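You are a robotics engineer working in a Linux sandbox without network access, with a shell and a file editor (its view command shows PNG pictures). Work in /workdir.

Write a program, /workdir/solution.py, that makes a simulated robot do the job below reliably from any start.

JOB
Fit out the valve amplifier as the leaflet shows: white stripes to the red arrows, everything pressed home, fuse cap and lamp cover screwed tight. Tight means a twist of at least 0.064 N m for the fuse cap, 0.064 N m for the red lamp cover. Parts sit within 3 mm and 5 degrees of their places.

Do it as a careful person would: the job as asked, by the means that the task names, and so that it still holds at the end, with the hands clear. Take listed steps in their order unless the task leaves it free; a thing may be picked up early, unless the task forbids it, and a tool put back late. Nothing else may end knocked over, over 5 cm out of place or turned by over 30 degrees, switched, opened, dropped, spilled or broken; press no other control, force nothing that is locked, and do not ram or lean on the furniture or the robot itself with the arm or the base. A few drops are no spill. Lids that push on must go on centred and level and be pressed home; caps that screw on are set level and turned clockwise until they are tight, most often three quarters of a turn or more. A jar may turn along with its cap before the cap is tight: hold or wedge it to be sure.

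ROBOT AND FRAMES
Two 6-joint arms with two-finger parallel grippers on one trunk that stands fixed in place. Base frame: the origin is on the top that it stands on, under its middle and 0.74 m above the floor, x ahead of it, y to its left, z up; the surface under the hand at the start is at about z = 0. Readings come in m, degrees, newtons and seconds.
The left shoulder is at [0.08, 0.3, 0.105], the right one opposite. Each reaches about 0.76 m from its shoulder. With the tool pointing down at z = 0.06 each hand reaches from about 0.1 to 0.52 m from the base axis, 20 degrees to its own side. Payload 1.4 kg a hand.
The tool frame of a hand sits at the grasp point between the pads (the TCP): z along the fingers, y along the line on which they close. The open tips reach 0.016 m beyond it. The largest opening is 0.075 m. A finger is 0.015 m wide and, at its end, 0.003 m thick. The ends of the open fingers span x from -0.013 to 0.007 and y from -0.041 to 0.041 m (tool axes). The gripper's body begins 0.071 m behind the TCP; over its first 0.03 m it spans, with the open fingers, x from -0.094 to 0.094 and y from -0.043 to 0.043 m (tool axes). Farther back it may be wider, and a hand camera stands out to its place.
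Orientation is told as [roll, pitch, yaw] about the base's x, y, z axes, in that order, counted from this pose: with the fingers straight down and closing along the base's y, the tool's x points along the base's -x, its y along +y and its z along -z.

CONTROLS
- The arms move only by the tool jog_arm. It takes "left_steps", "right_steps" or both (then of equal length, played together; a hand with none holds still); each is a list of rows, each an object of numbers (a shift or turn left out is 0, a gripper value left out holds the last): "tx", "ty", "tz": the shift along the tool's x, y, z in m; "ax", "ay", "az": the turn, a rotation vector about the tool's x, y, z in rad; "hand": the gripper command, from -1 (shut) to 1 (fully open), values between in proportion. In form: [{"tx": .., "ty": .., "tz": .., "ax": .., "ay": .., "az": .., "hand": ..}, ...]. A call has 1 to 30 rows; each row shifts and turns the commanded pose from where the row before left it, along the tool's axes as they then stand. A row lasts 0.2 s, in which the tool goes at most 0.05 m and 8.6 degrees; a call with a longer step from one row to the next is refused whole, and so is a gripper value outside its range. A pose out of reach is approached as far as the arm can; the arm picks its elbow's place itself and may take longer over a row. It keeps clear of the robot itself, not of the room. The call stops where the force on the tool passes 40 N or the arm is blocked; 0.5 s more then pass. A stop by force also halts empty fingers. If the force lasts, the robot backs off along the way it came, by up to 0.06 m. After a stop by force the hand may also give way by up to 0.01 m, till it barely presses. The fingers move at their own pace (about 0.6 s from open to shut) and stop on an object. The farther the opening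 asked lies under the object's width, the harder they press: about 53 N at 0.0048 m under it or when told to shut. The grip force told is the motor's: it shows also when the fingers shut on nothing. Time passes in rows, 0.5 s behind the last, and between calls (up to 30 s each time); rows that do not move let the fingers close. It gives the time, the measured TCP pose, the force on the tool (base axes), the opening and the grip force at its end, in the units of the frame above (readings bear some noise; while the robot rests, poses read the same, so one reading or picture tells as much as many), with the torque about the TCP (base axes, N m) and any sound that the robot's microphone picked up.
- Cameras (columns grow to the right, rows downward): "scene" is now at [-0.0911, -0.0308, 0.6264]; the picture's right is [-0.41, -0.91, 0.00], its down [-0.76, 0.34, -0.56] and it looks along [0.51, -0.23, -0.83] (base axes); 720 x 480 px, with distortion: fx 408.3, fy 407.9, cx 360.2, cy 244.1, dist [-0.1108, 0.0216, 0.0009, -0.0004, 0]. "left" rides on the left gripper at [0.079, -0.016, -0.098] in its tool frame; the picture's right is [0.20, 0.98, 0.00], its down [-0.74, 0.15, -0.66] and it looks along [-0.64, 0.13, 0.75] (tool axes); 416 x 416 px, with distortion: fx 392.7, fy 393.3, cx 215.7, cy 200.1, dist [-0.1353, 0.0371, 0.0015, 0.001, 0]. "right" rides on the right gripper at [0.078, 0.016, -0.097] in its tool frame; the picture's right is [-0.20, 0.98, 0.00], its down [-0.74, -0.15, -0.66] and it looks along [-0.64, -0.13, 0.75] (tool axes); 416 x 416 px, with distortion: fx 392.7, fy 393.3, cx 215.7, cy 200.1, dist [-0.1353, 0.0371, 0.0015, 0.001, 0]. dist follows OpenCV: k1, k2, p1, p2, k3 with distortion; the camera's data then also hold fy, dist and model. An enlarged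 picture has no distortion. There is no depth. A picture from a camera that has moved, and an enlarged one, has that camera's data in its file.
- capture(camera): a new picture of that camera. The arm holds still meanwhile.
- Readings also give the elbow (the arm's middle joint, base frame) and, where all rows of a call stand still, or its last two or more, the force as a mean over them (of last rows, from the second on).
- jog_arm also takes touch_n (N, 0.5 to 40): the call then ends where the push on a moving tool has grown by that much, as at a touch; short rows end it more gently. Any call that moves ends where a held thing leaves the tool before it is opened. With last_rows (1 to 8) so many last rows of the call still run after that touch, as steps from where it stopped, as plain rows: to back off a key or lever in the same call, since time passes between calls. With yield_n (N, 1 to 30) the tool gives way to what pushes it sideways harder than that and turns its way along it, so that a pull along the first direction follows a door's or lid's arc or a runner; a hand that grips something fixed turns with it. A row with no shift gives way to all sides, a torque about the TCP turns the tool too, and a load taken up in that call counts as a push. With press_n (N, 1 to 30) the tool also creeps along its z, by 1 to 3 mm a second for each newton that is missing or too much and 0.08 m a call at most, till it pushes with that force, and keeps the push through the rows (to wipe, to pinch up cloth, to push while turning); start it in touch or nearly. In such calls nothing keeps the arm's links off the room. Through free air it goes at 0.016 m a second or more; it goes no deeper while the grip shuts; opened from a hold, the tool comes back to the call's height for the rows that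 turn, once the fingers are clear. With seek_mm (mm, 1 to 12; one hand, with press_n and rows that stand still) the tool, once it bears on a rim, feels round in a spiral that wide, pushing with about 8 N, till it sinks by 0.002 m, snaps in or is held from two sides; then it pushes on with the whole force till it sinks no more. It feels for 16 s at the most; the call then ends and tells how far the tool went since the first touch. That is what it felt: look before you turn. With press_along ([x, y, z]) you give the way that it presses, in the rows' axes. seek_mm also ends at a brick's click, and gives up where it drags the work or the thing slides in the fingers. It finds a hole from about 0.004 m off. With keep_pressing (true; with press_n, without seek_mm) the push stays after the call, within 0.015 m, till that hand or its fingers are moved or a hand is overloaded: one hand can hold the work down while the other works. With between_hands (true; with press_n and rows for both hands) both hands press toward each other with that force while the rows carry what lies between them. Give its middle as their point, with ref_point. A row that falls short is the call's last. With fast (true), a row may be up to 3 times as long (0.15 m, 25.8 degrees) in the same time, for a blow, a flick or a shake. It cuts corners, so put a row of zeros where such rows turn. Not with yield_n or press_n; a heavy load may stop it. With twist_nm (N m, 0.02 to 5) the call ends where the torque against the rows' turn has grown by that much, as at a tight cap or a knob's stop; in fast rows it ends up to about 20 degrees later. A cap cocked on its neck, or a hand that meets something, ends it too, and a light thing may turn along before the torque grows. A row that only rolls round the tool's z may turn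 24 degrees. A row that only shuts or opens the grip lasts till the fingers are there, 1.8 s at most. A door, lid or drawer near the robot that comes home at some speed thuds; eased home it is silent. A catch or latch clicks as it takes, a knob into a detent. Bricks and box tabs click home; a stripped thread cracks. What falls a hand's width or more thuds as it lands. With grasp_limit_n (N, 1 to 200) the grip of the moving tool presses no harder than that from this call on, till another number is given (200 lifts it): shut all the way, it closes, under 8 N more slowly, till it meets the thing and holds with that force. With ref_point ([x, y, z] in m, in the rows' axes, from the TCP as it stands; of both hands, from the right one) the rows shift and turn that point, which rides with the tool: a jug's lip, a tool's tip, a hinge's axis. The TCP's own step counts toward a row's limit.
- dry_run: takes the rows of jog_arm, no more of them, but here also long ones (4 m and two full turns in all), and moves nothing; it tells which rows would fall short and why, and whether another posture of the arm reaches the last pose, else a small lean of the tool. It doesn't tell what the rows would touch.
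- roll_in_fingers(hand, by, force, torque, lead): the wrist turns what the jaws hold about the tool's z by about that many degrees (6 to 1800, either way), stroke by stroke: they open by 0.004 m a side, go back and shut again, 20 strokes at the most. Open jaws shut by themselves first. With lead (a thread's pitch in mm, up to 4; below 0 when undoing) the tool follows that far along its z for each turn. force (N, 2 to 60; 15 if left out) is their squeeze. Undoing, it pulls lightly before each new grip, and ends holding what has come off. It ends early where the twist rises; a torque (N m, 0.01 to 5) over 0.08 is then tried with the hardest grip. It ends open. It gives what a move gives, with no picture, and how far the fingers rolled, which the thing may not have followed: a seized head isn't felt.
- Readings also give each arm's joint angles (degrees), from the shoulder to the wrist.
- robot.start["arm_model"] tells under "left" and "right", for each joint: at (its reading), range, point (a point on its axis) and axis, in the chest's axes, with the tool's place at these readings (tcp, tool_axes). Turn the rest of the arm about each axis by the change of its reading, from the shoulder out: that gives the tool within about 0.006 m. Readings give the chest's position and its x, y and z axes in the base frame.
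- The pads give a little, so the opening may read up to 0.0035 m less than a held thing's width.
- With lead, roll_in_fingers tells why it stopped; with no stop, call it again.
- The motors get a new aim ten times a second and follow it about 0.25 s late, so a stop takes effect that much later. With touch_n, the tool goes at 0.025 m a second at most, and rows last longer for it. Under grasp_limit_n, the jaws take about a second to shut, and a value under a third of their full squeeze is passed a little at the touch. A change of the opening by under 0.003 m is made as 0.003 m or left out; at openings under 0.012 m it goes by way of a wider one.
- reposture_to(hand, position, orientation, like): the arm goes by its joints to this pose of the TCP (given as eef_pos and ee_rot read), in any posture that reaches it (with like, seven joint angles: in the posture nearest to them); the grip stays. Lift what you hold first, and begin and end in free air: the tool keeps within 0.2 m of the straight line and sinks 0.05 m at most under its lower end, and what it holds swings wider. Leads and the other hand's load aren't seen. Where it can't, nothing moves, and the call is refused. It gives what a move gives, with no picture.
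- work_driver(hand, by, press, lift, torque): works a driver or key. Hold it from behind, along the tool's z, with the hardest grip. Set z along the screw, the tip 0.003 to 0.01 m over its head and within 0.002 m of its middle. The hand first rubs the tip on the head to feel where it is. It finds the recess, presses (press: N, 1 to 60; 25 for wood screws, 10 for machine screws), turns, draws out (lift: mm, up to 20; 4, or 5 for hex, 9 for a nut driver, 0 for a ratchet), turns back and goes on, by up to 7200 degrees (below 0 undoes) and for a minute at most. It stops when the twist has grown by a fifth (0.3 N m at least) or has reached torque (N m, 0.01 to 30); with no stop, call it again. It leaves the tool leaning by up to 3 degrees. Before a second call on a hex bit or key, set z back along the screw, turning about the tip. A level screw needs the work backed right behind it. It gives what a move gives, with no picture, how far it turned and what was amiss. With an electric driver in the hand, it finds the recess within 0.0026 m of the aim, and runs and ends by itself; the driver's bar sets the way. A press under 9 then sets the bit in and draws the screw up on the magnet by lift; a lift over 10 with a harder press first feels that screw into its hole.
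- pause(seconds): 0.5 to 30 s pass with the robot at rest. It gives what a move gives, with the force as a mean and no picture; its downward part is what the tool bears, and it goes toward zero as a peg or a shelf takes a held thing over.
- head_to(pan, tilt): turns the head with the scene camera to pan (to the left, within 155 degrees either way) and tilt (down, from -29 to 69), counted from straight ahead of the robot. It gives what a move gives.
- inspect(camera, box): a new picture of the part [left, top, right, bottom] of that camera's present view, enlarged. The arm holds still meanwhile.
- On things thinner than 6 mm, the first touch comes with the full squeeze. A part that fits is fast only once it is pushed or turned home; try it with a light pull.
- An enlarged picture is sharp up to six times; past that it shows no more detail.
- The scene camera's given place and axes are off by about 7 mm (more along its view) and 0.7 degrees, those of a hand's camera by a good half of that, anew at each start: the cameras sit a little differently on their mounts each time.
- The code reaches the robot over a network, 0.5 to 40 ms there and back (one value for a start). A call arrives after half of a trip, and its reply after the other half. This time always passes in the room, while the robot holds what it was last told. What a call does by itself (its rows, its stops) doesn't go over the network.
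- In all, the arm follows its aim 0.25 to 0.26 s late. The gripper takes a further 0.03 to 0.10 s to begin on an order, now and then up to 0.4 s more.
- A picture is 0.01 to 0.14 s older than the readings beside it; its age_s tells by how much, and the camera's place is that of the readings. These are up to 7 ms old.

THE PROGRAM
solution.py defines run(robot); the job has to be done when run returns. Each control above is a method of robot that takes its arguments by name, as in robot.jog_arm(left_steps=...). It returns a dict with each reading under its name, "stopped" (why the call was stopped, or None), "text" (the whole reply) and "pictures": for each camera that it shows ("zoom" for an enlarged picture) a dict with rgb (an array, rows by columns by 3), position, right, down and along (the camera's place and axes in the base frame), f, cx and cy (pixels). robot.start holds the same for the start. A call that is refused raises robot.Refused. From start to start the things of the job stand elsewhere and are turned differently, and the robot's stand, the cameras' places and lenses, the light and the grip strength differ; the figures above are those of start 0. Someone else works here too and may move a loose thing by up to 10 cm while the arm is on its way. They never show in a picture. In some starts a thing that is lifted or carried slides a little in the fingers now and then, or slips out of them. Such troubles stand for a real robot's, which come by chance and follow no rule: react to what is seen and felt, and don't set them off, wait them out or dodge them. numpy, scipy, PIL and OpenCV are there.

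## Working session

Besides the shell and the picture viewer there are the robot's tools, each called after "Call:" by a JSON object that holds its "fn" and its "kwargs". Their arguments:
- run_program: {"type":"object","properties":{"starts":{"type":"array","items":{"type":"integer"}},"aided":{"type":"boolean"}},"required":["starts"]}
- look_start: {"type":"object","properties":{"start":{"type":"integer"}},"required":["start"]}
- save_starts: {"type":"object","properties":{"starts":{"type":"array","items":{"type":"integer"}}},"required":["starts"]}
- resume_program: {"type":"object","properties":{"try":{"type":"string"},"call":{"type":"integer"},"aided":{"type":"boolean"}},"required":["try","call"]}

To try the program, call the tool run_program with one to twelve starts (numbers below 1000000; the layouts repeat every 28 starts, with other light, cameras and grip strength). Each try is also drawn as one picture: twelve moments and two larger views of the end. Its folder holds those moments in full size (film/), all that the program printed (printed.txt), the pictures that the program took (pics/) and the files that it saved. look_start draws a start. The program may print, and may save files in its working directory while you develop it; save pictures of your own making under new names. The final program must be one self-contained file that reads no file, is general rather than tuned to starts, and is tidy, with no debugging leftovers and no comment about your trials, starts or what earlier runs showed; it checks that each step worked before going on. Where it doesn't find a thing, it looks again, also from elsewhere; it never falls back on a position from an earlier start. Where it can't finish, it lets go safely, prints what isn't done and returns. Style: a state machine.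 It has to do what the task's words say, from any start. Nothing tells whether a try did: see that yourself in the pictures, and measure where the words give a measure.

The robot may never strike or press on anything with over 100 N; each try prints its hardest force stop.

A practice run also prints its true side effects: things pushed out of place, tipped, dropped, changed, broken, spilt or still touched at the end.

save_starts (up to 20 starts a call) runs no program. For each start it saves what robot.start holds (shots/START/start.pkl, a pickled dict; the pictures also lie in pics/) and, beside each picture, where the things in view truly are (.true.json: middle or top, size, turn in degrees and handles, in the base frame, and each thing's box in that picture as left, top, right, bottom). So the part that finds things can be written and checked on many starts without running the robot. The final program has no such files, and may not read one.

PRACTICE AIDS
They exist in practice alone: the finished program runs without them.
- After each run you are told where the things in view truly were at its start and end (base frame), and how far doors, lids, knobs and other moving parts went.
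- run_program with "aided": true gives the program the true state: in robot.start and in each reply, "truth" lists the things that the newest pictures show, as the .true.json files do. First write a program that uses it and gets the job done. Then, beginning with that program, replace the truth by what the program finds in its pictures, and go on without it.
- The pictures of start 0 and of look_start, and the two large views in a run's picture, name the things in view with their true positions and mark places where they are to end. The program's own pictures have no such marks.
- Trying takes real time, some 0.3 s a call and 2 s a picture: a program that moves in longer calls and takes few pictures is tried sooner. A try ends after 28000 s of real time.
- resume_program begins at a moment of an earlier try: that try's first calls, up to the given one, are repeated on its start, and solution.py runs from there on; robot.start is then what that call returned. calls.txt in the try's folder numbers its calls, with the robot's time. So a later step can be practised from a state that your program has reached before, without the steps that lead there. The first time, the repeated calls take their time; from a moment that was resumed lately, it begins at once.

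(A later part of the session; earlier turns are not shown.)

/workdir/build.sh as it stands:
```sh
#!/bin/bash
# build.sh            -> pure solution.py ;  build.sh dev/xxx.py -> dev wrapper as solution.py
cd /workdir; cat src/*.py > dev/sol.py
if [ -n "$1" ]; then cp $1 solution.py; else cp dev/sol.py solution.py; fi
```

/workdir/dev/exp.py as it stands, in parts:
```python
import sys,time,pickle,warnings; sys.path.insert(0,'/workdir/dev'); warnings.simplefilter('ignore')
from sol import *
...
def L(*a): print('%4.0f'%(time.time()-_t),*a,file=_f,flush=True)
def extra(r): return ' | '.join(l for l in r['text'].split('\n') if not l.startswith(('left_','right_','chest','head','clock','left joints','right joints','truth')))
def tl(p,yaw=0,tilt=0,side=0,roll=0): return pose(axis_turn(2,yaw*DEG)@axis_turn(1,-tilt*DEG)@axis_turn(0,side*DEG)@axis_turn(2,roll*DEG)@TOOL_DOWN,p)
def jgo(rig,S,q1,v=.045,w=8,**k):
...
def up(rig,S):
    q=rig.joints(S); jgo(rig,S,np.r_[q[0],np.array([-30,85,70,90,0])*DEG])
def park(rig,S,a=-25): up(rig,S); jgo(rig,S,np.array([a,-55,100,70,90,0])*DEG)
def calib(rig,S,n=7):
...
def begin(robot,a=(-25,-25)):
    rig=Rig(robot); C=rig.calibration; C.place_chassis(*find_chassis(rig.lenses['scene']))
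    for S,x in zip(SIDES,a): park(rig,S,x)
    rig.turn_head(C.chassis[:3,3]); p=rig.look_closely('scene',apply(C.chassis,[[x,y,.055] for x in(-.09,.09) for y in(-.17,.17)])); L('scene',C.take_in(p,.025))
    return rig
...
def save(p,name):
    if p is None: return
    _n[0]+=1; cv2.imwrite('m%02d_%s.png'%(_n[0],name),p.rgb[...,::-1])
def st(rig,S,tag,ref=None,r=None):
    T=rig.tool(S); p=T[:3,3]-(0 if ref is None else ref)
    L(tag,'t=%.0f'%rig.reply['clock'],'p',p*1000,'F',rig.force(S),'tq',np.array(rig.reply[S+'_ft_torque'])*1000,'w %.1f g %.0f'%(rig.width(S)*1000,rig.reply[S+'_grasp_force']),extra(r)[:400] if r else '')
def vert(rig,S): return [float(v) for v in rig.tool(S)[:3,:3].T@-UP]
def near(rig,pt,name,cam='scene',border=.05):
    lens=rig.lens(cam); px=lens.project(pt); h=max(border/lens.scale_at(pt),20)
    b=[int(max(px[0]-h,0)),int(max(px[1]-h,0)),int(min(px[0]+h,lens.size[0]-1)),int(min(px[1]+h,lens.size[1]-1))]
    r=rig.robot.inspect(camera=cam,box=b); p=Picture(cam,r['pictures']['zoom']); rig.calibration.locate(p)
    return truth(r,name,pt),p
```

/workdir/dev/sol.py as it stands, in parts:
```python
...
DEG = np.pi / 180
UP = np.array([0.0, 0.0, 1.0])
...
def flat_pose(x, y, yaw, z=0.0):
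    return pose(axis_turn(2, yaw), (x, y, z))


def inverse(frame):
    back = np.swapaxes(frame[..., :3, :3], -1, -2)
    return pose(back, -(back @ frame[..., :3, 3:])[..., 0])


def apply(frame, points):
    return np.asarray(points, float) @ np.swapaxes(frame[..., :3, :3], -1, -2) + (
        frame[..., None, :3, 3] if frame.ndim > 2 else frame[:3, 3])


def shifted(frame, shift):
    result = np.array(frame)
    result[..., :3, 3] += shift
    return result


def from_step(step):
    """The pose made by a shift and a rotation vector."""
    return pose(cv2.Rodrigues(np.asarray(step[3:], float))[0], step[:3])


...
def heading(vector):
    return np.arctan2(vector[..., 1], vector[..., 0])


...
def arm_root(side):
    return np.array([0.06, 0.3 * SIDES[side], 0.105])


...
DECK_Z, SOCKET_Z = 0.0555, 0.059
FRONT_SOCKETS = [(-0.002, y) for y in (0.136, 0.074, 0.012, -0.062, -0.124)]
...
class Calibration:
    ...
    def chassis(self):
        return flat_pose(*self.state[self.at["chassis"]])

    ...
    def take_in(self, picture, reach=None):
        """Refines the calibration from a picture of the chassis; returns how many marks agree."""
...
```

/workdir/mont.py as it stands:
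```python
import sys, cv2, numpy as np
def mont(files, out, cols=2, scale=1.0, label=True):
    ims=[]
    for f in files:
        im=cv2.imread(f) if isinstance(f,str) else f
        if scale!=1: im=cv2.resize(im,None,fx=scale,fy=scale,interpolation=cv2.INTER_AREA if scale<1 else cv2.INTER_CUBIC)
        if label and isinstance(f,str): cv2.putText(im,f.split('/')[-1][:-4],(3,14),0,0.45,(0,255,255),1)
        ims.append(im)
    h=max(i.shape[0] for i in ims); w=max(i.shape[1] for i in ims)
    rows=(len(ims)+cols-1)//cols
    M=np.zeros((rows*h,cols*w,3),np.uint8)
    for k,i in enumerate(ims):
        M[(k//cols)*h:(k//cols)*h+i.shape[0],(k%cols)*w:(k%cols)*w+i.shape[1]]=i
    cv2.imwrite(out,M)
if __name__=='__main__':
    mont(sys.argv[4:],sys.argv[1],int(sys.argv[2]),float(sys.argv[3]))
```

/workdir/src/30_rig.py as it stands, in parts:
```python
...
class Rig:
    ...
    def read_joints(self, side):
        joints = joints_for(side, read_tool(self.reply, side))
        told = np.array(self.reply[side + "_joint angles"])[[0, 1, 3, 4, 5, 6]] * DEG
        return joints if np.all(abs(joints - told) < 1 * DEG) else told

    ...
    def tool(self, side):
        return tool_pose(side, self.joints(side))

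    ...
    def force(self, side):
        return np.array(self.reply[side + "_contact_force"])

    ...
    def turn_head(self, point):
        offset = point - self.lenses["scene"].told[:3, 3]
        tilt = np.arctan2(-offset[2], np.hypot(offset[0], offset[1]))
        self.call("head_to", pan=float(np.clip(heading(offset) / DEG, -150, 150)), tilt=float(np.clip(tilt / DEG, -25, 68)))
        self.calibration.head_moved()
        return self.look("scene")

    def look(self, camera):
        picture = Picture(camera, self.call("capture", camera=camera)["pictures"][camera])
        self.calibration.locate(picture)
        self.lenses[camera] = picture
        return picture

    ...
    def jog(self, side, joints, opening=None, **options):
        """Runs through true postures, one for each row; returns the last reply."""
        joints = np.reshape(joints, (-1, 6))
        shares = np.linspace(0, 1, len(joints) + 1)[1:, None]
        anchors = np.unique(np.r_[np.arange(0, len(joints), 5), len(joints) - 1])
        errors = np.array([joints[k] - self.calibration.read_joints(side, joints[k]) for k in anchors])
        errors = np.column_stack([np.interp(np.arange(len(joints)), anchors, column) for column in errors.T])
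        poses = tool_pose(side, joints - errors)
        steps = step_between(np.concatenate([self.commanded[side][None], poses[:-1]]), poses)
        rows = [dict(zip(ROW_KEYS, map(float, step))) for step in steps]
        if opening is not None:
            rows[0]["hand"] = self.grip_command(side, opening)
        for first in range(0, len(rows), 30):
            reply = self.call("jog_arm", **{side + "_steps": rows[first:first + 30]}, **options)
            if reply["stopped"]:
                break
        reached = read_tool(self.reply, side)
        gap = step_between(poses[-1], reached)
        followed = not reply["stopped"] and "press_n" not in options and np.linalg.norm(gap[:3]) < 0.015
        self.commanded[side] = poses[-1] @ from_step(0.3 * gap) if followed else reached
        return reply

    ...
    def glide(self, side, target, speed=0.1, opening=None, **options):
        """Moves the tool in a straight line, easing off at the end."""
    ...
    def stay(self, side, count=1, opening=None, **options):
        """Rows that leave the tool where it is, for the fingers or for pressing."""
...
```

Call:
{"fn": "run_program", "kwargs": {"starts": [24,8], "aided": true}}

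```text
start 24: the program ran to its end; ended at 62 s after 61 calls; force stops 0; side effects: none; picture: runs/008_start24/film.png
truly, at the start (base frame, m): white fuse middle [0.249, -0.321, 0.024], turned -92.0 degrees; pilot bulb middle [0.346, -0.48, 0.013], turned -33.0 degrees; tall valve middle [0.126, 0.186, 0.015], turned 1.0 degrees; tall valve middle [0.14, -0.002, 0.015], turned -122.0 degrees; rectifier valve middle [0.394, 0.227, 0.063], turned -88.0 degrees; blue capacitor middle [0.561, 0.179, 0.017], turned -154.0 degrees; blue capacitor middle [0.332, 0.308, 0.017], turned 108.0 degrees; short valve middle [0.183, 0.262, 0.014], turned 158.0 degrees; short valve middle [0.27, 0.223, 0.046], turned -88.0 degrees; short valve middle [0.191, -0.132, 0.014], turned 125.0 degrees; valve shield middle [0.103, -0.156, 0.018], turned 6.0 degrees; valve shield middle [0.451, -0.38, 0.026], turned -140.0 degrees; valve shield middle [0.454, -0.512, 0.018], turned -14.0 degrees; red lamp cover middle [0.393, -0.531, 0.009], turned 129.0 degrees; cream knob middle [0.284, -0.362, 0.017], turned 168.0 degrees; cream knob middle [0.392, -0.331, 0.017], turned -7.0 degrees
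truly, at the end (base frame, m): white fuse middle [0.249, -0.321, 0.024], turned -92.0 degrees; pilot bulb middle [0.346, -0.48, 0.013], turned -33.0 degrees; tall valve middle [0.126, 0.186, 0.015], turned 1.0 degrees; tall valve middle [0.14, -0.002, 0.015], turned -122.0 degrees; rectifier valve middle [0.394, 0.227, 0.063], turned -88.0 degrees; blue capacitor middle [0.561, 0.179, 0.017], turned -154.0 degrees; blue capacitor middle [0.332, 0.308, 0.017], turned 108.0 degrees; short valve middle [0.183, 0.262, 0.014], turned 158.0 degrees; short valve middle [0.339, 0.058, 0.083], turned -90.0 degrees; short valve middle [0.191, -0.132, 0.014], turned 125.0 degrees; valve shield middle [0.103, -0.156, 0.018], turned 6.0 degrees; valve shield middle [0.451, -0.38, 0.026], turned -140.0 degrees; valve shield middle [0.454, -0.512, 0.018], turned -14.0 degrees; fuse cap middle [0.565, -0.473, 0.009], turned 47.0 degrees; red lamp cover middle [0.393, -0.531, 0.009], turned 129.0 degrees; cream knob middle [0.284, -0.362, 0.017], turned 168.0 degrees

start 8: the program ran to its end; ended at 75 s after 61 calls; force stops 0; side effects: none; picture: runs/008_start8/film.png
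truly, at the start (base frame, m): white fuse middle [0.268, -0.238, 0.024], turned -90.0 degrees; pilot bulb middle [0.083, -0.062, 0.013], turned -139.0 degrees; tall valve middle [0.125, 0.168, 0.015], turned 83.0 degrees; tall valve middle [0.149, 0.279, 0.015], turned -173.0 degrees; rectifier valve middle [0.632, 0.317, 0.017], turned -150.0 degrees; blue capacitor middle [0.53, 0.303, 0.017], turned 2.0 degrees; short valve middle [0.135, 0.072, 0.014], turned -31.0 degrees; short valve middle [0.207, 0.035, 0.014], turned -65.0 degrees; short valve middle [0.335, 0.295, 0.046], turned -91.0 degrees; valve shield middle [0.469, -0.326, 0.025], turned -47.0 degrees; valve shield middle [0.316, -0.245, 0.026], turned -144.0 degrees; valve shield middle [0.614, -0.277, 0.018], turned 136.0 degrees; fuse cap middle [0.125, -0.181, 0.009], turned -10.0 degrees; red lamp cover middle [0.285, -0.383, 0.009], turned -55.0 degrees; cream knob middle [0.152, -0.282, 0.009], turned 39.0 degrees; cream knob middle [0.185, -0.129, 0.009], turned -129.0 degrees
truly, at the end (base frame, m): white fuse middle [0.268, -0.238, 0.024], turned -90.0 degrees; pilot bulb middle [0.083, -0.062, 0.013], turned -139.0 degrees; tall valve middle [0.125, 0.168, 0.015], turned 83.0 degrees; tall valve middle [0.149, 0.279, 0.015], turned -173.0 degrees; rectifier valve middle [0.632, 0.317, 0.017], turned -150.0 degrees; blue capacitor middle [0.53, 0.303, 0.017], turned 2.0 degrees; short valve middle [0.135, 0.072, 0.014], turned -31.0 degrees; short valve middle [0.207, 0.035, 0.014], turned -65.0 degrees; short valve middle [0.383, 0.141, 0.069], turned -87.0 degrees; valve shield middle [0.469, -0.326, 0.025], turned -47.0 degrees; valve shield middle [0.316, -0.245, 0.026], turned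 -144.0 degrees; valve shield middle [0.614, -0.277, 0.018], turned 136.0 degrees; fuse cap middle [0.125, -0.181, 0.009], turned -10.0 degrees; red lamp cover middle [0.285, -0.383, 0.009], turned -55.0 degrees; cream knob middle [0.152, -0.282, 0.009], turned 39.0 degrees; cream knob middle [0.229, -0.403, 0.009], turned 152.0 degrees
```

```bash
cd /workdir; rm -f /tmp/a.png; cat runs/008_start24/log.txt runs/008_start8/log.txt | grep -v ' cal ' | cut -c1-420; python3 mont.py /tmp/a.png 5 0.55 runs/008_start24/m*.png runs/008_start8/m*.png
```

```text
  15 scene 100
  50 {'name': 'short valve', 'centre': [0.27, 0.223, 0.046], 'size': [0.029, 0.029, 0.076], 'yaw': -88.0, 'tilt': 0, 'foot_top_z': [0.008, 0.084]}
  50 chassis [340.3 -77.5   2. ]
  67 at t=38 p [ 0.1  0.  -0.4] F [2.  0.8 1.1] tq [-20.  30. -80.] w 50.2 g 0 
  71 shut t=40 p [-0.4 -0.1 -0.4] F [ 3.8 -1.5  0.5] tq [-20. -70.  50.] w 26.2 g 26 
  78 lift t=42 p [-0.  -0.1 99.9] F [-1.8  0.8 -2.9] tq [-60. -60. -60.] w 26.2 g 26 
  86 in 0
  90 in 31
  97 settle 0.5182979574411424
  99 {'name': 'short valve', 'centre': [0.336, 0.06, 0.106], 'size': [0.029, 0.029, 0.076], 'yaw': -90.0, 'tilt': 0, 'foot_top_z': [0.067, 0.144]} [338.1  58.5  59. ]
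  99 hover t=48 p [-0.3  0.   7.6] F [ 0.9 -0.4  1.4] tq [40. 20.  0.] w 26.2 g 25 
 101 step 5 t=48 p [ 0.2 -0.4  5.1] F [0.6 0.  1.4] tq [ 20.  30. -10.] w 26.2 g 26 
 103 step 2 t=49 p [-0.6  0.3  1.9] F [ 0.2 -0.4  1.3] tq [10.  0. 20.] w 26.2 g 26 
 105 step -1 t=50 p [-0.2 -0.1 -0.2] F [ 0.2 -0.2  0.5] tq [20. 30.  0.] w 26.2 g 26 
 107 step -4 t=50 p [-0.1 -0.2 -0.7] F [ 2.9 -1.2  3.6] tq [60. 90. 30.] w 26.2 g 26 
 108 step -7 t=51 p [-0.4  0.2 -0.9] F [ 2.2 -2.   6.8] tq [120. 160.  40.] w 26.2 g 26 
 110 step -10 t=52 p [-0.9  0.7 -1.4] F [-3.2  4.   2.1] tq [-50.  30. -80.] w 26.2 g 26 
 113 step -13 t=53 p [-1.1  0.7 -1.5] F [ 0.2 -0.1  9.7] tq [130. 210.  10.] w 26.2 g 26 
 115 step -16 t=54 p [-1.4  0.6 -1.7] F [ 1.6 -0.9 13.4] tq [190. 240.  50.] w 26.2 g 26 
 116 step -19 t=54 p [-1.   0.2 -2.4] F [-4.6  2.7 12.1] tq [230.  90.  10.] w 26.2 g 25 
 117 {'name': 'short valve', 'centre': [0.336, 0.06, 0.097], 'size': [0.029, 0.029, 0.076], 'yaw': -90.0, 'tilt': 0, 'foot_top_z': [0.059, 0.136]}
 123 seek t=58 p [  2.1  -1.4 -14.7] F [-0.5 -0.1 -0.7] tq [130.   0. -20.] w 26.2 g 26 the left tool went since the first touch: [0.0031, -0.002, -0.0144] | heard: snap | stopped in row 5 (left hand): it sank and bears again, or is held from two sides; the commanded pose is now the measured one
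 123 {'name': 'short valve', 'centre': [0.339, 0.058, 0.083], 'size': [0.029, 0.029, 0.076], 'yaw': -90.0, 'tilt': 0, 'foot_top_z': [0.045, 0.121]}
 127 press t=60 p [  2.   -1.3 -17.5] F [-2.8  2.  22. ] tq [440. 200.  90.] w 26.2 g 26 
 128 {'name': 'short valve', 'centre': [0.339, 0.058, 0.083], 'size': [0.029, 0.029, 0.076], 'yaw': -90.0, 'tilt': 0, 'foot_top_z': [0.045, 0.121]}
 131 open t=61 p [ -1.1  -1.4 -40.9] F [-3.6  1.5  6.2] tq [ 150. -270.   50.] w 50.2 g 0 
 132 {'name': 'short valve', 'centre': [0.339, 0.058, 0.083], 'size': [0.029, 0.029, 0.076], 'yaw': -90.0, 'tilt': 0, 'foot_top_z': [0.045, 0.121]}
  14 scene 100
  51 {'name': 'short valve', 'centre': [0.335, 0.295, 0.046], 'size': [0.029, 0.029, 0.076], 'yaw': -91.0, 'tilt': 0, 'foot_top_z': [0.008, 0.084]}
  51 chassis [346.6  22.3   0.1]
  68 at t=37 p [-0.1  0.6 -0.3] F [-1.1  0.  -1.4] tq [ 40. -10.  20.] w 50.0 g 0 
  72 shut t=39 p [1.  0.7 1.1] F [0.6 0.3 0.8] tq [-20.  40. -10.] w 26.2 g 26 
  80 lift t=42 p [ -1.2   0.5 100.9] F [-5.   0.8 -3.4] tq [ 10. -80.  10.] w 26.2 g 25 
  86 in 15
  90 in 23
  97 settle 1.159345589251487
  99 {'name': 'short valve', 'centre': [0.345, 0.155, 0.106], 'size': [0.029, 0.029, 0.076], 'yaw': -90.0, 'tilt': 0, 'foot_top_z': [0.067, 0.144]} [344.6 158.3  59. ]
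  99 hover t=47 p [0.8 0.1 8.8] F [ 0.9 -1.7  0.6] tq [ 0.  0. 60.] w 26.2 g 26 
 100 step 5 t=48 p [-0.1  0.4  4.8] F [ 1.7 -0.7  0.1] tq [ 30.  20. -10.] w 26.2 g 25 
 102 step 2 t=49 p [-0.5  0.2  1.7] F [ 4.6 -1.3  2.1] tq [ 60. 110.   0.] w 26.2 g 26 
 104 step -1 t=49 p [-0.3  0.2  0.4] F [-4.5  1.6 -2. ] tq [  20. -120.   30.] w 26.2 g 26 
 107 step -4 t=50 p [ 0.4 -0.   0.3] F [-4.1  1.5  0.9] tq [60. 80.  0.] w 26.2 g 26 
 110 step -7 t=51 p [ 0.1 -0.  -0.1] F [ 0.7 -1.3  8.2] tq [ 50. 120. -10.] w 26.2 g 26 
 113 step -10 t=52 p [-0.3 -0.1 -0.4] F [-0.7  0.4 10.7] tq [ 80. 130.   0.] w 26.2 g 26 
 115 step -13 t=52 p [-0.2 -0.2 -0.4] F [ 1.7 -0.4 14.5] tq [ 80. 170.  10.] w 26.2 g 26 
 116 step -16 t=53 p [ 7.5 -3.2 -1. ] F [-4.6  1.1 10.4] tq [30. 80. 60.] w 26.2 g 26 
 117 step -19 t=54 p [ 7.  -3.8 -1.7] F [ 0.   0.2 22.2] tq [ 30. 180.  10.] w 26.2 g 25 
 118 {'name': 'short valve', 'centre': [0.353, 0.151, 0.097], 'size': [0.029, 0.029, 0.076], 'yaw': -91.0, 'tilt': 3, 'foot_top_z': [0.058, 0.136]}
 171 seek t=70 p [ 6.9 -3.4 -0.7] F [ 1.5  0.6 10.9] tq [  0. -60. -10.] w 26.2 g 25 the left tool went since the first touch: [-0.0006, -0.0002, 0.0001]
 173 {'name': 'short valve', 'centre': [0.352, 0.151, 0.097], 'size': [0.029, 0.029, 0.076], 'yaw': -90.0, 'tilt': 1, 'foot_top_z': [0.059, 0.136]}
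 183 press t=73 p [ 23.6 -10.  -12.9] F [ 0.4 -1.2 17.4] tq [ 30. 130. -10.] w 26.4 g 23 
 185 {'name': 'short valve', 'centre': [0.368, 0.146, 0.092], 'size': [0.029, 0.029, 0.076], 'yaw': -92.0, 'tilt': 16, 'foot_top_z': [0.051, 0.134]}
 188 open t=74 p [  6.7 -16.9 -37.6] F [-0.6 -4.9  6.8] tq [ 300. -200.  -90.] w 49.8 g 0 
 189 {'name': 'short valve', 'centre': [0.383, 0.141, 0.069], 'size': [0.029, 0.029, 0.076], 'yaw': -87.0, 'tilt': 91, 'foot_top_z': [0.051, 0.087]}
```

View /tmp/a.png

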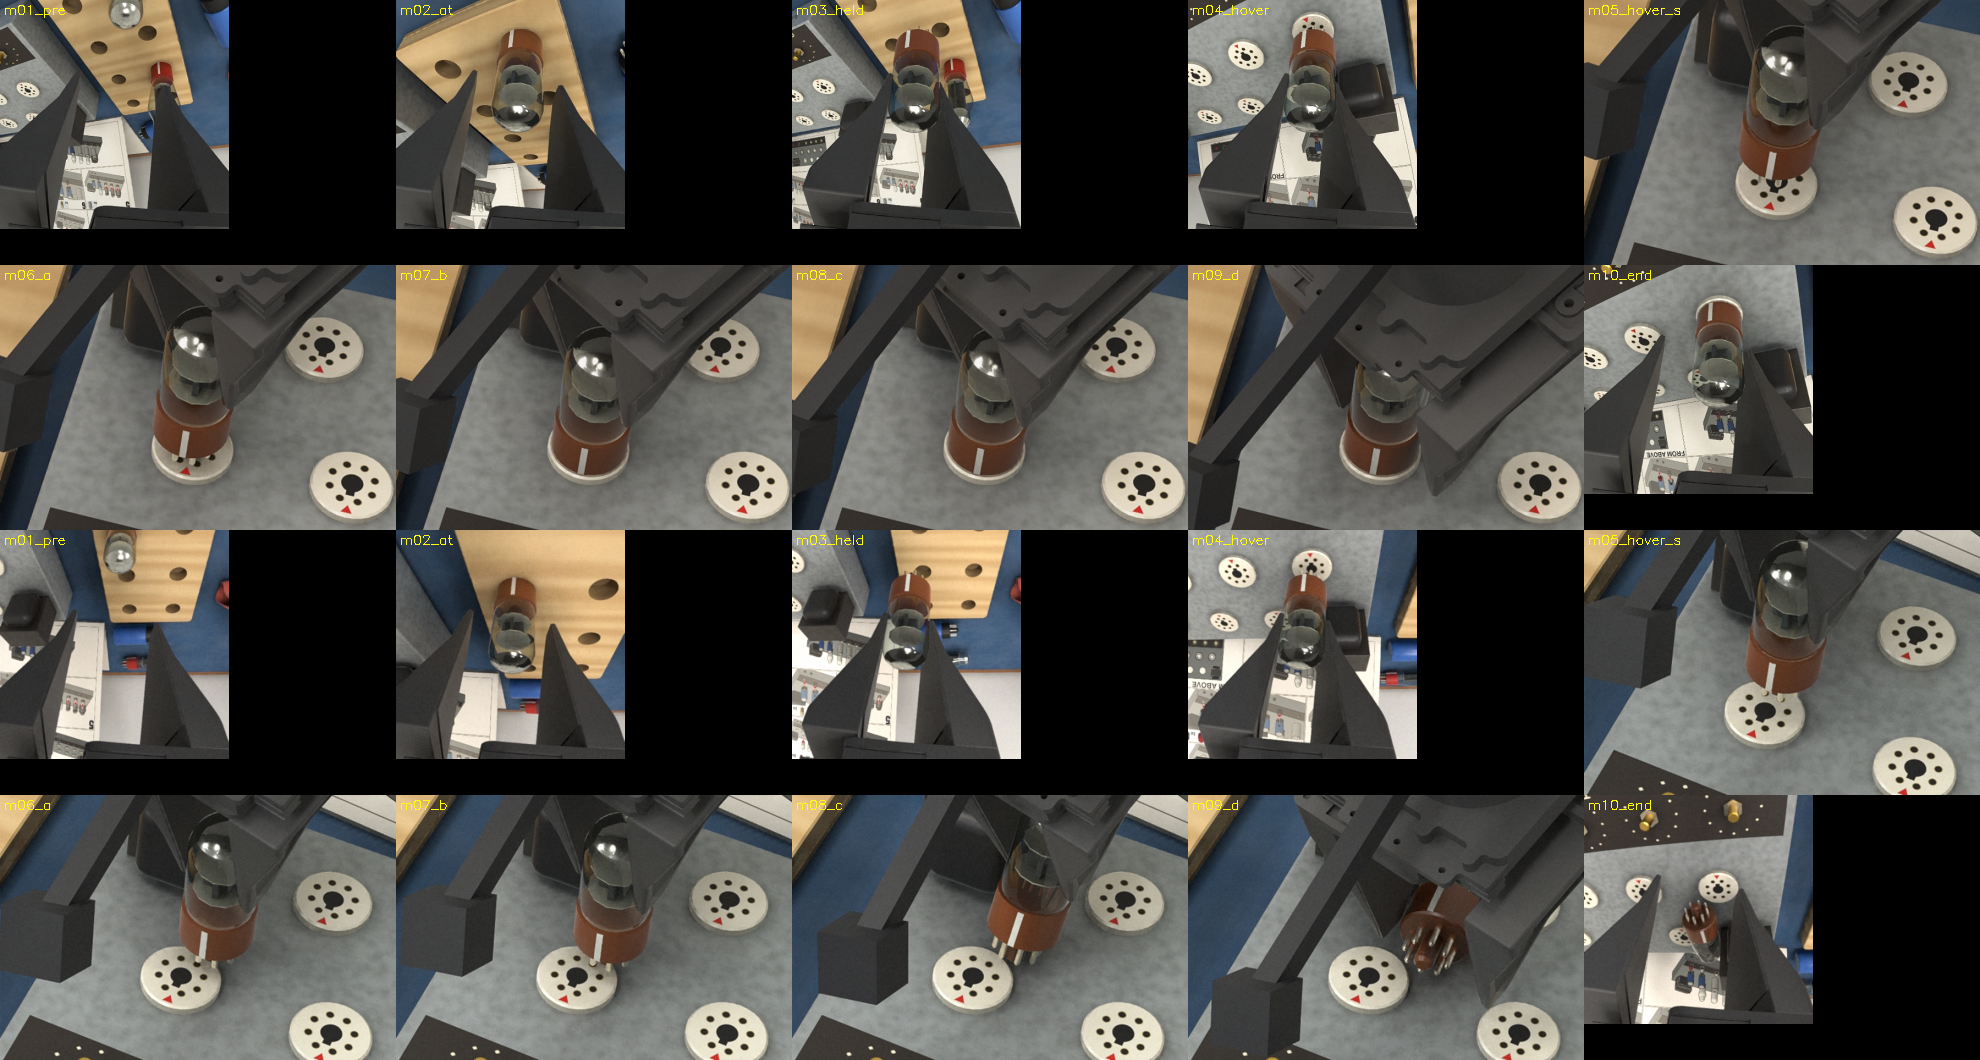

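```bash
cd /workdir; cat >> dev/exp.py <<'E'
def spy(rig):
    rec=[]; jog=rig.jog
    def j(side,*a,**k):
        r=jog(side,*a,**k); q=np.reshape(a[0],(-1,6))[-1]
        if not r['stopped'] and not k: rec.append((side,rig.calibration.read_joints(side,q),rig.read_joints(side),rig.force(side),np.array(r[side+'_ft_torque'])))
        return r
    rig.jog=j; return rec
E
sed -i 's/self.commanded\[side\] = poses\[-1\] @ from_step(0.3 \* gap) if followed else reached/self.commanded[side] = reached if reply["stopped"] else poses[-1]/; /followed = not reply/d; /gap = step_between(poses\[-1\], reached)/d; /shares = np.linspace(0, 1, len(joints) + 1)/d' src/30_rig.py
cat > dev/e3.py <<'E'
import sys; sys.path.insert(0,'/workdir/dev')
from exp import *
def run(robot):
    rig=begin(robot); C=rig.calibration; S='left'; rec=spy(rig)
    calib(rig,S); park(rig,S); rig.turn_head(apply(C.chassis,[0,.2,0])); r=robot.capture(camera='scene')
    order=['short valve','blue capacitor','tall valve','rectifier valve']
    o=sorted([o for o in r['truth'] if o['name'] in order and o['tilt']<5],key=lambda o:order.index(o['name']))[0]; L(o); name=o['name']
    c=np.array(o['centre']); foot=o['foot_top_z'][0]; g=np.r_[c[:2],o['foot_top_z'][1]-.03]
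    sock=apply(C.chassis,[*FRONT_SOCKETS[1],SOCKET_Z]); yaw=heading(sock-arm_root(S))/DEG+8; cy=heading(C.chassis[:3,0])/DEG
    T=tl(g,yaw,20); up(rig,S); jgo(rig,S,shifted(T,UP*.06),opening=.06)
    rig.glide(S,T); r=rig.stay(S,1,0); st(rig,S,'shut',g,r); Tg=rig.tool(S)
    held=inverse(Tg)@flat_pose(c[0],c[1],(o['yaw']+90)*DEG,foot); held[1,3]=0
    r=rig.glide(S,shifted(T,UP*.1),.06)
    goal=flat_pose(sock[0],sock[1],cy*DEG,sock[2])@inverse(held)
    jgo(rig,S,shifted(goal,UP*.04)); L('in',C.take_in(rig.look(S),.004))
    H=shifted(goal,UP*.004); rig.glide(S,H); L('in',C.take_in(rig.look(S))); rig.glide(S,H)
    o2,p=near(rig,sock+UP*.03,name); L(o2,sock*1000); save(p,'hover')
    d=sock-np.array(o2['centre']); d[2]=0; goal=shifted(goal,d); rig.glide(S,shifted(goal,UP*.002))
    ref=goal[:3,3]; r=rig.stay(S,5,press_n=20,seek_mm=6,press_along=vert(rig,S)); st(rig,S,'seek',ref,r)
    o2,p=near(rig,sock+UP*.03,name); L(o2); save(p,'b')
    if o2['foot_top_z'][0]>.05: return
    r=rig.stay(S,3,.05); st(rig,S,'open',ref,r); r=rig.stay(S,1,0); st(rig,S,'shut',ref,r)
    seat=rig.tool(S); ref=seat[:3,3]+UP*.014; F=flat_pose(*o2['centre'][:2],0,.059); held=inverse(shifted(seat,UP*.014))@F
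    for k in range(1,12):
        r=rig.glide(S,shifted(seat,UP*.004*k)); st(rig,S,'pull %d'%(4*k),ref,r)
        if rig.tool(S)[2,3]>ref[2]+.003: break
    L(near(rig,sock+UP*.03,name)[0])
    for t in [(0,0,0,0,0),(1,0,0,0,0),(-1,0,0,0,0),(0,1,0,0,0),(0,-1,0,0,0),(2,0,0,0,0),(-2,0,0,0,0),(0,2,0,0,0),(0,-2,0,0,0),(0,3,0,0,0),(0,-3,0,0,0),(0,0,0,0,5),(0,0,0,0,-10),(0,0,0,0,15),(0,0,0,0,-22),(0,0,0,0,45),(0,0,4,0,0),(0,0,0,4,0),(0,0,-8,0,0),(0,0,0,-8,0)]:
        G=F@from_step(np.r_[np.array(t[:2])/1000,0,np.array(t[2:])*DEG])@inverse(held)
        rig.glide(S,shifted(G,UP*.005)); rig.glide(S,shifted(G,UP*.001)); a=apply(rig.tool(S),held[:3,3])-F[:3,3]
        r=rig.glide(S,shifted(G,-UP*.007),.02); b=apply(rig.tool(S),held[:3,3])-F[:3,3]; o2=near(rig,sock+UP*.03,name)[0]
        L(t,'from',a*1000,'to',b*1000,'F',rig.force(S),o2['centre'],o2['yaw'],o2['tilt'],extra(r))
        for k in range(6):
            rig.glide(S,shifted(G,UP*(.005+.005*k)))
            if apply(rig.tool(S),held[:3,3])[2]>.061: break
        if k: L('pull',k)
    G=F@inverse(held); rig.glide(S,shifted(G,UP*.003))
    for k in range(12):
        r=rig.glide(S,shifted(G,-UP*.004*k)); st(rig,S,'push %d'%(4*k),ref,r)
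        if r['stopped']: break
    pickle.dump(rec,open('rec.pkl','wb'))
E
./build.sh dev/e3.py
```

```text
(no output)
```

Call:
{"fn": "run_program", "kwargs": {"starts": [24,26,25], "aided": true}}

```text
start 24: the program ran to its end; ended at 265 s after 263 calls; force stops 0; side effects: amp small is still touched; picture: runs/009_start24/film.png
truly, at the start (base frame, m): white fuse middle [0.249, -0.321, 0.024], turned -92.0 degrees; pilot bulb middle [0.346, -0.48, 0.013], turned -33.0 degrees; tall valve middle [0.126, 0.186, 0.015], turned 1.0 degrees; tall valve middle [0.14, -0.002, 0.015], turned -122.0 degrees; rectifier valve middle [0.394, 0.227, 0.063], turned -88.0 degrees; blue capacitor middle [0.561, 0.179, 0.017], turned -154.0 degrees; blue capacitor middle [0.332, 0.308, 0.017], turned 108.0 degrees; short valve middle [0.183, 0.262, 0.014], turned 158.0 degrees; short valve middle [0.27, 0.223, 0.046], turned -88.0 degrees; short valve middle [0.191, -0.132, 0.014], turned 125.0 degrees; valve shield middle [0.103, -0.156, 0.018], turned 6.0 degrees; valve shield middle [0.451, -0.38, 0.026], turned -140.0 degrees; valve shield middle [0.454, -0.512, 0.018], turned -14.0 degrees; red lamp cover middle [0.393, -0.531, 0.009], turned 129.0 degrees; cream knob middle [0.284, -0.362, 0.017], turned 168.0 degrees; cream knob middle [0.392, -0.331, 0.017], turned -7.0 degrees
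truly, at the end (base frame, m): white fuse middle [0.249, -0.321, 0.024], turned -92.0 degrees; pilot bulb middle [0.346, -0.48, 0.013], turned -33.0 degrees; tall valve middle [0.126, 0.186, 0.015], turned 1.0 degrees; tall valve middle [0.14, -0.002, 0.015], turned -122.0 degrees; rectifier valve middle [0.394, 0.227, 0.063], turned -88.0 degrees; blue capacitor middle [0.332, 0.308, 0.017], turned 108.0 degrees; short valve middle [0.183, 0.262, 0.014], turned 158.0 degrees; short valve middle [0.349, -0.049, 0.091], turned -102.0 degrees; short valve middle [0.191, -0.132, 0.014], turned 125.0 degrees; valve shield middle [0.103, -0.156, 0.018], turned 6.0 degrees; valve shield middle [0.451, -0.38, 0.026], turned -140.0 degrees; valve shield middle [0.454, -0.512, 0.018], turned -14.0 degrees; fuse cap middle [0.565, -0.473, 0.009], turned 47.0 degrees; red lamp cover middle [0.393, -0.531, 0.009], turned 129.0 degrees; cream knob middle [0.284, -0.362, 0.017], turned 168.0 degrees; cream knob middle [0.392, -0.331, 0.017], turned -7.0 degrees

start 26: the program crashed; ended at 39 s after 27 calls; force stops 0; side effects: amp can is still touched; picture: runs/009_start26/film.png
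truly, at the start (base frame, m): pilot bulb middle [0.206, -0.336, 0.013], turned 180.0 degrees; tall valve middle [0.127, 0.073, 0.015], turned -50.0 degrees; tall valve middle [0.568, 0.116, 0.015], turned 132.0 degrees; rectifier valve middle [0.391, 0.141, 0.063], turned -90.0 degrees; blue capacitor middle [0.57, 0.203, 0.017], turned 81.0 degrees; blue capacitor middle [0.453, 0.141, 0.049], turned -90.0 degrees; short valve middle [0.129, -0.149, 0.014], turned 157.0 degrees; short valve middle [0.202, 0.156, 0.014], turned 173.0 degrees; short valve middle [0.17, -0.039, 0.014], turned 68.0 degrees; valve shield middle [0.339, -0.569, 0.022], turned -96.0 degrees; valve shield middle [0.279, -0.562, 0.022], turned -90.0 degrees; valve shield middle [0.435, -0.414, 0.026], turned 77.0 degrees; fuse cap middle [0.161, -0.287, 0.009], turned -1.0 degrees; red lamp cover middle [0.478, -0.233, 0.009], turned 24.0 degrees; cream knob middle [0.195, -0.592, 0.009], turned 125.0 degrees; cream knob middle [0.398, -0.6, 0.009], turned 171.0 degrees
truly, at the end (base frame, m): white fuse middle [0.279, -0.425, 0.024], turned -92.0 degrees; pilot bulb middle [0.206, -0.336, 0.013], turned 180.0 degrees; tall valve middle [0.127, 0.073, 0.015], turned -50.0 degrees; tall valve middle [0.568, 0.116, 0.015], turned 132.0 degrees; rectifier valve middle [0.391, 0.141, 0.063], turned -89.0 degrees; blue capacitor middle [0.57, 0.203, 0.017], turned 81.0 degrees; blue capacitor middle [0.449, 0.142, 0.145], turned -90.0 degrees; short valve middle [0.129, -0.149, 0.014], turned 157.0 degrees; short valve middle [0.202, 0.156, 0.014], turned 173.0 degrees; short valve middle [0.17, -0.039, 0.014], turned 68.0 degrees; valve shield middle [0.339, -0.569, 0.022], turned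 -96.0 degrees; valve shield middle [0.279, -0.562, 0.022], turned -90.0 degrees; valve shield middle [0.435, -0.414, 0.026], turned 77.0 degrees; fuse cap middle [0.161, -0.287, 0.009], turned -1.0 degrees; red lamp cover middle [0.478, -0.233, 0.009], turned 24.0 degrees; cream knob middle [0.296, -0.488, 0.017], turned 75.0 degrees
Traceback (most recent call last):
  File "solution.py", line 15, in run
    jgo(rig,S,shifted(goal,UP*.04)); L('in',C.take_in(rig.look(S),.004))
    ~~~^^^^^^^^^^^^^^^^^^^^^^^^^^^^
  File "/workdir/dev/exp.py", line 13, in jgo
    qs=q0+(q1-q0)*np.linspace(0,1,n+1)[:,None]; T=tool_pose(S,qs); d=step_between(T[:-1],T[1:])
                                                                     ~~~~~~~~~~~~^^^^^^^^^^^^^^
  File "/workdir/dev/sol.py", line 74, in step_between
    return np.concatenate([change[..., :3, 3], Rotation.from_matrix(change[..., :3, :3]).as_rotvec()], -1)
                                               ~~~~~~~~~~~~~~~~~~~~^^^^^^^^^^^^^^^^^^^^^
  File "scipy/spatial/transform/_rotation.pyx", line 1159, in scipy.spatial.transform._rotation.Rotation.from_matrix
numpy.linalg.LinAlgError: SVD did not converge

start 25: the program crashed; ended at 39 s after 27 calls; force stops 0; side effects: amp tall is still touched; picture: runs/009_start25/film.png
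truly, at the start (base frame, m): white fuse middle [0.268, -0.438, 0.024], turned -90.0 degrees; pilot bulb middle [0.203, -0.465, 0.013], turned 127.0 degrees; tall valve middle [0.61, 0.153, 0.015], turned 27.0 degrees; tall valve middle [0.391, 0.079, 0.058], turned -90.0 degrees; rectifier valve middle [0.171, -0.059, 0.017], turned -135.0 degrees; blue capacitor middle [0.475, -0.005, 0.017], turned 127.0 degrees; blue capacitor middle [0.248, 0.196, 0.016], turned -113.0 degrees; short valve middle [0.171, -0.233, 0.014], turned 177.0 degrees; short valve middle [0.079, 0.095, 0.014], turned -158.0 degrees; short valve middle [0.168, 0.101, 0.014], turned -106.0 degrees; valve shield middle [0.408, -0.539, 0.025], turned 53.0 degrees; valve shield middle [0.531, -0.619, 0.018], turned -99.0 degrees; valve shield middle [0.179, -0.599, 0.018], turned -178.0 degrees; fuse cap middle [0.478, -0.512, 0.017], turned -156.0 degrees; cream knob middle [0.388, -0.619, 0.009], turned -80.0 degrees; cream knob middle [0.576, -0.474, 0.009], turned 33.0 degrees
truly, at the end (base frame, m): white fuse middle [0.268, -0.438, 0.024], turned -90.0 degrees; pilot bulb middle [0.203, -0.465, 0.013], turned 127.0 degrees; tall valve middle [0.61, 0.153, 0.015], turned 27.0 degrees; tall valve middle [0.394, 0.084, 0.157], turned -91.0 degrees; rectifier valve middle [0.171, -0.059, 0.017], turned -135.0 degrees; blue capacitor middle [0.475, -0.005, 0.017], turned 127.0 degrees; blue capacitor middle [0.248, 0.196, 0.016], turned -113.0 degrees; short valve middle [0.171, -0.233, 0.014], turned 177.0 degrees; short valve middle [0.079, 0.095, 0.014], turned -158.0 degrees; short valve middle [0.168, 0.101, 0.014], turned -106.0 degrees; valve shield middle [0.408, -0.539,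 0.025], turned 53.0 degrees; valve shield middle [0.531, -0.619, 0.018], turned -99.0 degrees; valve shield middle [0.179, -0.599, 0.018], turned -178.0 degrees; fuse cap middle [0.478, -0.512, 0.017], turned -156.0 degrees; cream knob middle [0.388, -0.619, 0.009], turned -80.0 degrees; cream knob middle [0.576, -0.474, 0.009], turned 33.0 degrees
Traceback (most recent call last):
  File "solution.py", line 15, in run
    jgo(rig,S,shifted(goal,UP*.04)); L('in',C.take_in(rig.look(S),.004))
    ~~~^^^^^^^^^^^^^^^^^^^^^^^^^^^^
  File "/workdir/dev/exp.py", line 13, in jgo
    qs=q0+(q1-q0)*np.linspace(0,1,n+1)[:,None]; T=tool_pose(S,qs); d=step_between(T[:-1],T[1:])
                                                                     ~~~~~~~~~~~~^^^^^^^^^^^^^^
  File "/workdir/dev/sol.py", line 74, in step_between
    return np.concatenate([change[..., :3, 3], Rotation.from_matrix(change[..., :3, :3]).as_rotvec()], -1)
                                               ~~~~~~~~~~~~~~~~~~~~^^^^^^^^^^^^^^^^^^^^^
  File "scipy/spatial/transform/_rotation.pyx", line 1159, in scipy.spatial.transform._rotation.Rotation.from_matrix
numpy.linalg.LinAlgError: SVD did not converge
```

```bash
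cd /workdir; cat runs/009_*/log.txt | grep -v ' cal ' | cut -c1-260
```

```text
   7 scene 100
  49 {'name': 'short valve', 'centre': [0.27, 0.223, 0.046], 'size': [0.029, 0.029, 0.076], 'yaw': -88.0, 'tilt': 0, 'foot_top_z': [0.008, 0.084]}
  61 shut t=36 p [0.3 0.6 0.7] F [-0.9  0.1  0.7] tq [-20.  10.  10.] w 27.0 g 54 
  73 in 43
  78 in 34
  81 {'name': 'short valve', 'centre': [0.336, 0.0, 0.098], 'size': [0.029, 0.029, 0.076], 'yaw': -89.0, 'tilt': 1, 'foot_top_z': [0.06, 0.137]} [337.9  -2.4  59. ]
 121 seek t=60 p [ -0.9  -4.  -13.7] F [-0.1  3.1 11.9] tq [220. 250. -50.] w 27.0 g 53 the left tool went since the first touch: [-0.0006, -0.0015, -0.0002]
 122 {'name': 'short valve', 'centre': [0.339, -0.005, 0.084], 'size': [0.029, 0.029, 0.076], 'yaw': -88.0, 'tilt': 2, 'foot_top_z': [0.045, 0.123]}
 124 open t=62 p [ -1.9 -10.4 -29.6] F [0.6 1.4 0.7] tq [160.  30. -50.] w 49.8 g 0 
 126 shut t=63 p [  2.   -7.9 -32.7] F [2.3 1.9 3.9] tq [ 10.  50. -80.] w 26.2 g 53 
 128 pull 4 t=63 p [  0.5  -0.1 -14.8] F [0.4 5.  7.6] tq [ 30. 190. -50.] w 26.2 g 53 
 132 pull 8 t=64 p [  0.5  -0.2 -14.7] F [-1.9  4.9  6.2] tq [-50. 110. -70.] w 26.2 g 53 
 135 pull 12 t=65 p [  0.6  -0.1 -14.8] F [-4.8  9.9  2. ] tq [ -90.   20. -100.] w 26.2 g 53 
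 137 pull 16 t=66 p [  0.8  -0.2 -14.5] F [-2.2  5.4  0.9] tq [-30. -10. -80.] w 26.2 g 54 
 142 pull 20 t=66 p [  0.8  -0.2 -11.6] F [-3.4  8.5 -3.1] tq [-50. -20. -70.] w 26.2 g 53 
 145 pull 24 t=67 p [  1.2  -0.1 -14.2] F [-2.5  6.3 -1.1] tq [-30. -70. -20.] w 26.2 g 53 
 147 pull 28 t=68 p [  1.4   0.1 -13.8] F [-4.6  8.1 -2.2] tq [ -80.  -20. -150.] w 25.8 g 53 
 150 pull 32 t=69 p [  1.4  -0.  -11. ] F [-0.8  4.5 -3.1] tq [-70. -60.  10.] w 25.8 g 53 
 154 pull 36 t=70 p [ 1.7 -0.1 -9.8] F [ 0.1  2.7 -2.8] tq [ 40. -40. -40.] w 25.8 g 53 
 155 pull 40 t=71 p [ 1.9 -0.4 -6.1] F [-0.7  3.2 -2.5] tq [-10. -50.  20.] w 25.8 g 53 
 156 pull 44 t=72 p [ 1.9 -1.  -1.7] F [-0.3  3.2 -2. ] tq [ 20. -90. -10.] w 25.8 g 53 
 157 {'name': 'short valve', 'centre': [0.339, -0.008, 0.096], 'size': [0.029, 0.029, 0.076], 'yaw': -96.0, 'tilt': 3, 'foot_top_z': [0.057, 0.136]}
 160 (0, 0, 0, 0, 0) from [  0.9   0.8 -14.7] to [  1.1   0.6 -15.1] F [2.  2.5 8.2] [0.339, -0.005, 0.084] -96.0 2 
 172 pull 5
 181 (1, 0, 0, 0, 0) from [-0.6 -6.  -2.4] to [  7.7 -16.6  -5.9] F [-4.2  5.   6.5] [0.343, -0.022, 0.094] -97.0 2 
 200 pull 5
 215 (-1, 0, 0, 0, 0) from [  6.  -24.2  -6.1] to [ 12.  -35.3  -6.2] F [ 4.8 -5.2  7.9] [0.345, -0.04, 0.093] -97.0 4 
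 229 pull 5
 233 (0, 1, 0, 0, 0) from [  4.2 -25.1  -6.4] to [ 11.1 -35.7  -6.8] F [-0.8  0.   6.4] [0.345, -0.039, 0.093] -97.0 2 
 241 pull 5
 251 (0, -1, 0, 0, 0) from [  3.9 -22.7  -6.8] to [ 10.  -34.6  -6.9] F [ 2.4 -3.2  7.8] [0.344, -0.039, 0.093] -98.0 1 
 270 pull 5
 284 (2, 0, 0, 0, 0) from [  1.1 -22.9  -7. ] to [  8.3 -35.3  -7.3] F [ 0.6 -2.3  6.6] [0.343, -0.04, 0.093] -98.0 2 
 298 pull 5
 309 (-2, 0, 0, 0, 0) from [ -1.2 -19.8  -7. ] to [  5.5 -32.   -7.4] F [-4.4  4.3  5.2] [0.34, -0.037, 0.093] -98.0 3 
 316 pull 5
 327 (0, 2, 0, 0, 0) from [  0.6 -22.1  -7.5] to [  8.7 -34.1  -7.5] F [-3.8  3.8  4.4] [0.343, -0.038, 0.093] -98.0 3 
 346 pull 5
 361 (0, -2, 0, 0, 0) from [  0.6 -20.7  -7.2] to [  6.6 -33.   -7.3] F [ 3.1 -2.9  8.2] [0.34, -0.038, 0.093] -98.0 4 
 384 pull 5
 391 (0, 3, 0, 0, 0) from [ -0.3 -21.8  -7. ] to [  7.9 -33.6  -7.3] F [ 3.3 -5.9  9.2] [0.342, -0.037, 0.093] -98.0 4 
 406 pull 5
 415 (0, -3, 0, 0, 0) from [  0.3 -20.3  -7.6] to [  5.1 -30.5  -7.6] F [ 1.7 -1.9  8.4] [0.34, -0.036, 0.093] -98.0 6 
 428 pull 5
 443 (0, 0, 0, 0, 5) from [ -0.  -24.1  -7.3] to [  5.5 -33.9  -7.7] F [ 0.9 -3.7  8. ] [0.34, -0.039, 0.093] -93.0 6 
 458 pull 5
 467 (0, 0, 0, 0, -10) from [  2.  -25.6  -7.4] to [  7.  -35.9  -7.6] F [ 3.7 -5.6  8. ] [0.341, -0.039, 0.093] -108.0 6 
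 473 pull 5
 485 (0, 0, 0, 0, 15) from [ -2.  -20.5  -8. ] to [  3.  -29.8  -8.4] F [ 1.6 -1.2  6.3] [0.338, -0.037, 0.093] -84.0 9 
 510 pull 5
 532 (0, 0, 0, 0, -22) from [ -0.5 -24.5  -8.1] to [  5.5 -34.7  -7.8] F [ 1.5 -2.8  6.2] [0.339, -0.037, 0.093] -120.0 8 
 546 pull 5
 553 (0, 0, 0, 0, 45) from [ -3.5 -18.   -8.7] to [ -0.7 -25.1  -9.1] F [ 0.5 -0.8  9.2] [0.337, -0.033, 0.093] -55.0 16 
 576 pull 5
 593 (0, 0, 4, 0, 0) from [ -1.6 -20.8  -9.2] to [  1.8 -27.3  -9. ] F [ 0.5 -0.9  7.4] [0.336, -0.036, 0.092] -100.0 17 
 606 pull 5
 615 (0, 0, 0, 4, 0) from [ -7.1 -15.2  -8.2] to [ -2.3 -24.1 -10.3] F [ 0.2 -0.8  7.3] [0.336, -0.03, 0.092] -101.0 21 
 625 pull 5
 632 (0, 0, -8, 0, 0) from [  0.2 -24.8  -8. ] to [  5.7 -36.   -8.1] F [ 1.7 -3.3  6.5] [0.34, -0.035, 0.093] -100.0 13 
 653 pull 5
 672 (0, 0, 0, -8, 0) from [  0.7 -24.7  -7.2] to [  7.2 -34.6  -6.9] F [ 1.1 -1.7  5.5] [0.335, -0.04, 0.093] -98.0 12 
 688 pull 5
 696 push 0 t=255 p [ -4.4 -14.6  -8.2] F [-0.9  0.5  6.8] tq [210. 100.  20.] w 25.1 g 53 
 696 push 4 t=256 p [ -4.3 -14.7  -8.3] F [ 0.8 -1.2  9.5] tq [280. 180.  10.] w 25.1 g 53 
 697 push 8 t=257 p [ -4.3 -14.8  -8.5] F [ 2.9 -3.3 11.6] tq [340. 200.  10.] w 25.1 g 53 
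 698 push 12 t=257 p [ -4.4 -14.9  -9. ] F [ 1.  -2.4 13.1] tq [410. 190.  90.] w 25.1 g 53 
 699 push 16 t=258 p [ -4.3 -14.9  -9.1] F [ 0.5 -1.3 14.5] tq [450. 290.   0.] w 25.1 g 53 
 700 push 20 t=259 p [ -4.1 -14.9  -9.2] F [ 0.7 -0.3 13.9] tq [370. 270.  20.] w 25.1 g 53 
 701 push 24 t=260 p [  3.9 -25.6 -10.7] F [-1.3  1.2 12.6] tq [320. 260. 120.] w 25.1 g 53 
 702 push 28 t=261 p [  6.  -28.8 -10.4] F [-2.2  1.9 11.6] tq [290. 240. -20.] w 25.1 g 53 
 704 push 32 t=262 p [  8.3 -31.9 -10.4] F [ 2.1 -2.  15.8] tq [320. 380. -30.] w 25.1 g 53 
 706 push 36 t=263 p [ 11.1 -39.9  -9.8] F [ 2.8 -2.2 15.5] tq [290. 360. -30.] w 25.1 g 53 
 708 push 40 t=264 p [ 11.7 -40.4 -10.5] F [-1.1  1.9 14.4] tq [290. 380. -10.] w 25.1 g 52 
 709 push 44 t=265 p [ 13.3 -42.  -11.1] F [-0.9  0.1 16.1] tq [290. 380. -10.] w 24.7 g 53 
   7 scene 100
  44 {'name': 'tall valve', 'centre': [0.391, 0.079, 0.058], 'size': [0.032, 0.032, 0.1], 'yaw': -90.0, 'tilt': 0, 'foot_top_z': [0.008, 0.108]}
  58 shut t=37 p [-2.5 -2.4  0.3] F [-0.2 -0.9  1.2] tq [  0.   0. -10.] w 30.3 g 50 
  66 LIMIT [56.7  nan  nan  nan 91.8  6.9]
   9 scene 100
  56 {'name': 'blue capacitor', 'centre': [0.453, 0.141, 0.049], 'size': [0.034, 0.034, 0.082], 'yaw': -90.0, 'tilt': 0, 'foot_top_z': [0.008, 0.09]}
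  68 shut t=37 p [-0.3 -0.6  2.4] F [-1.   0.1  0.9] tq [ 10.  30. -10.] w 32.1 g 57 
  74 LIMIT [55.9  nan  nan  nan 93.   7.1]
```

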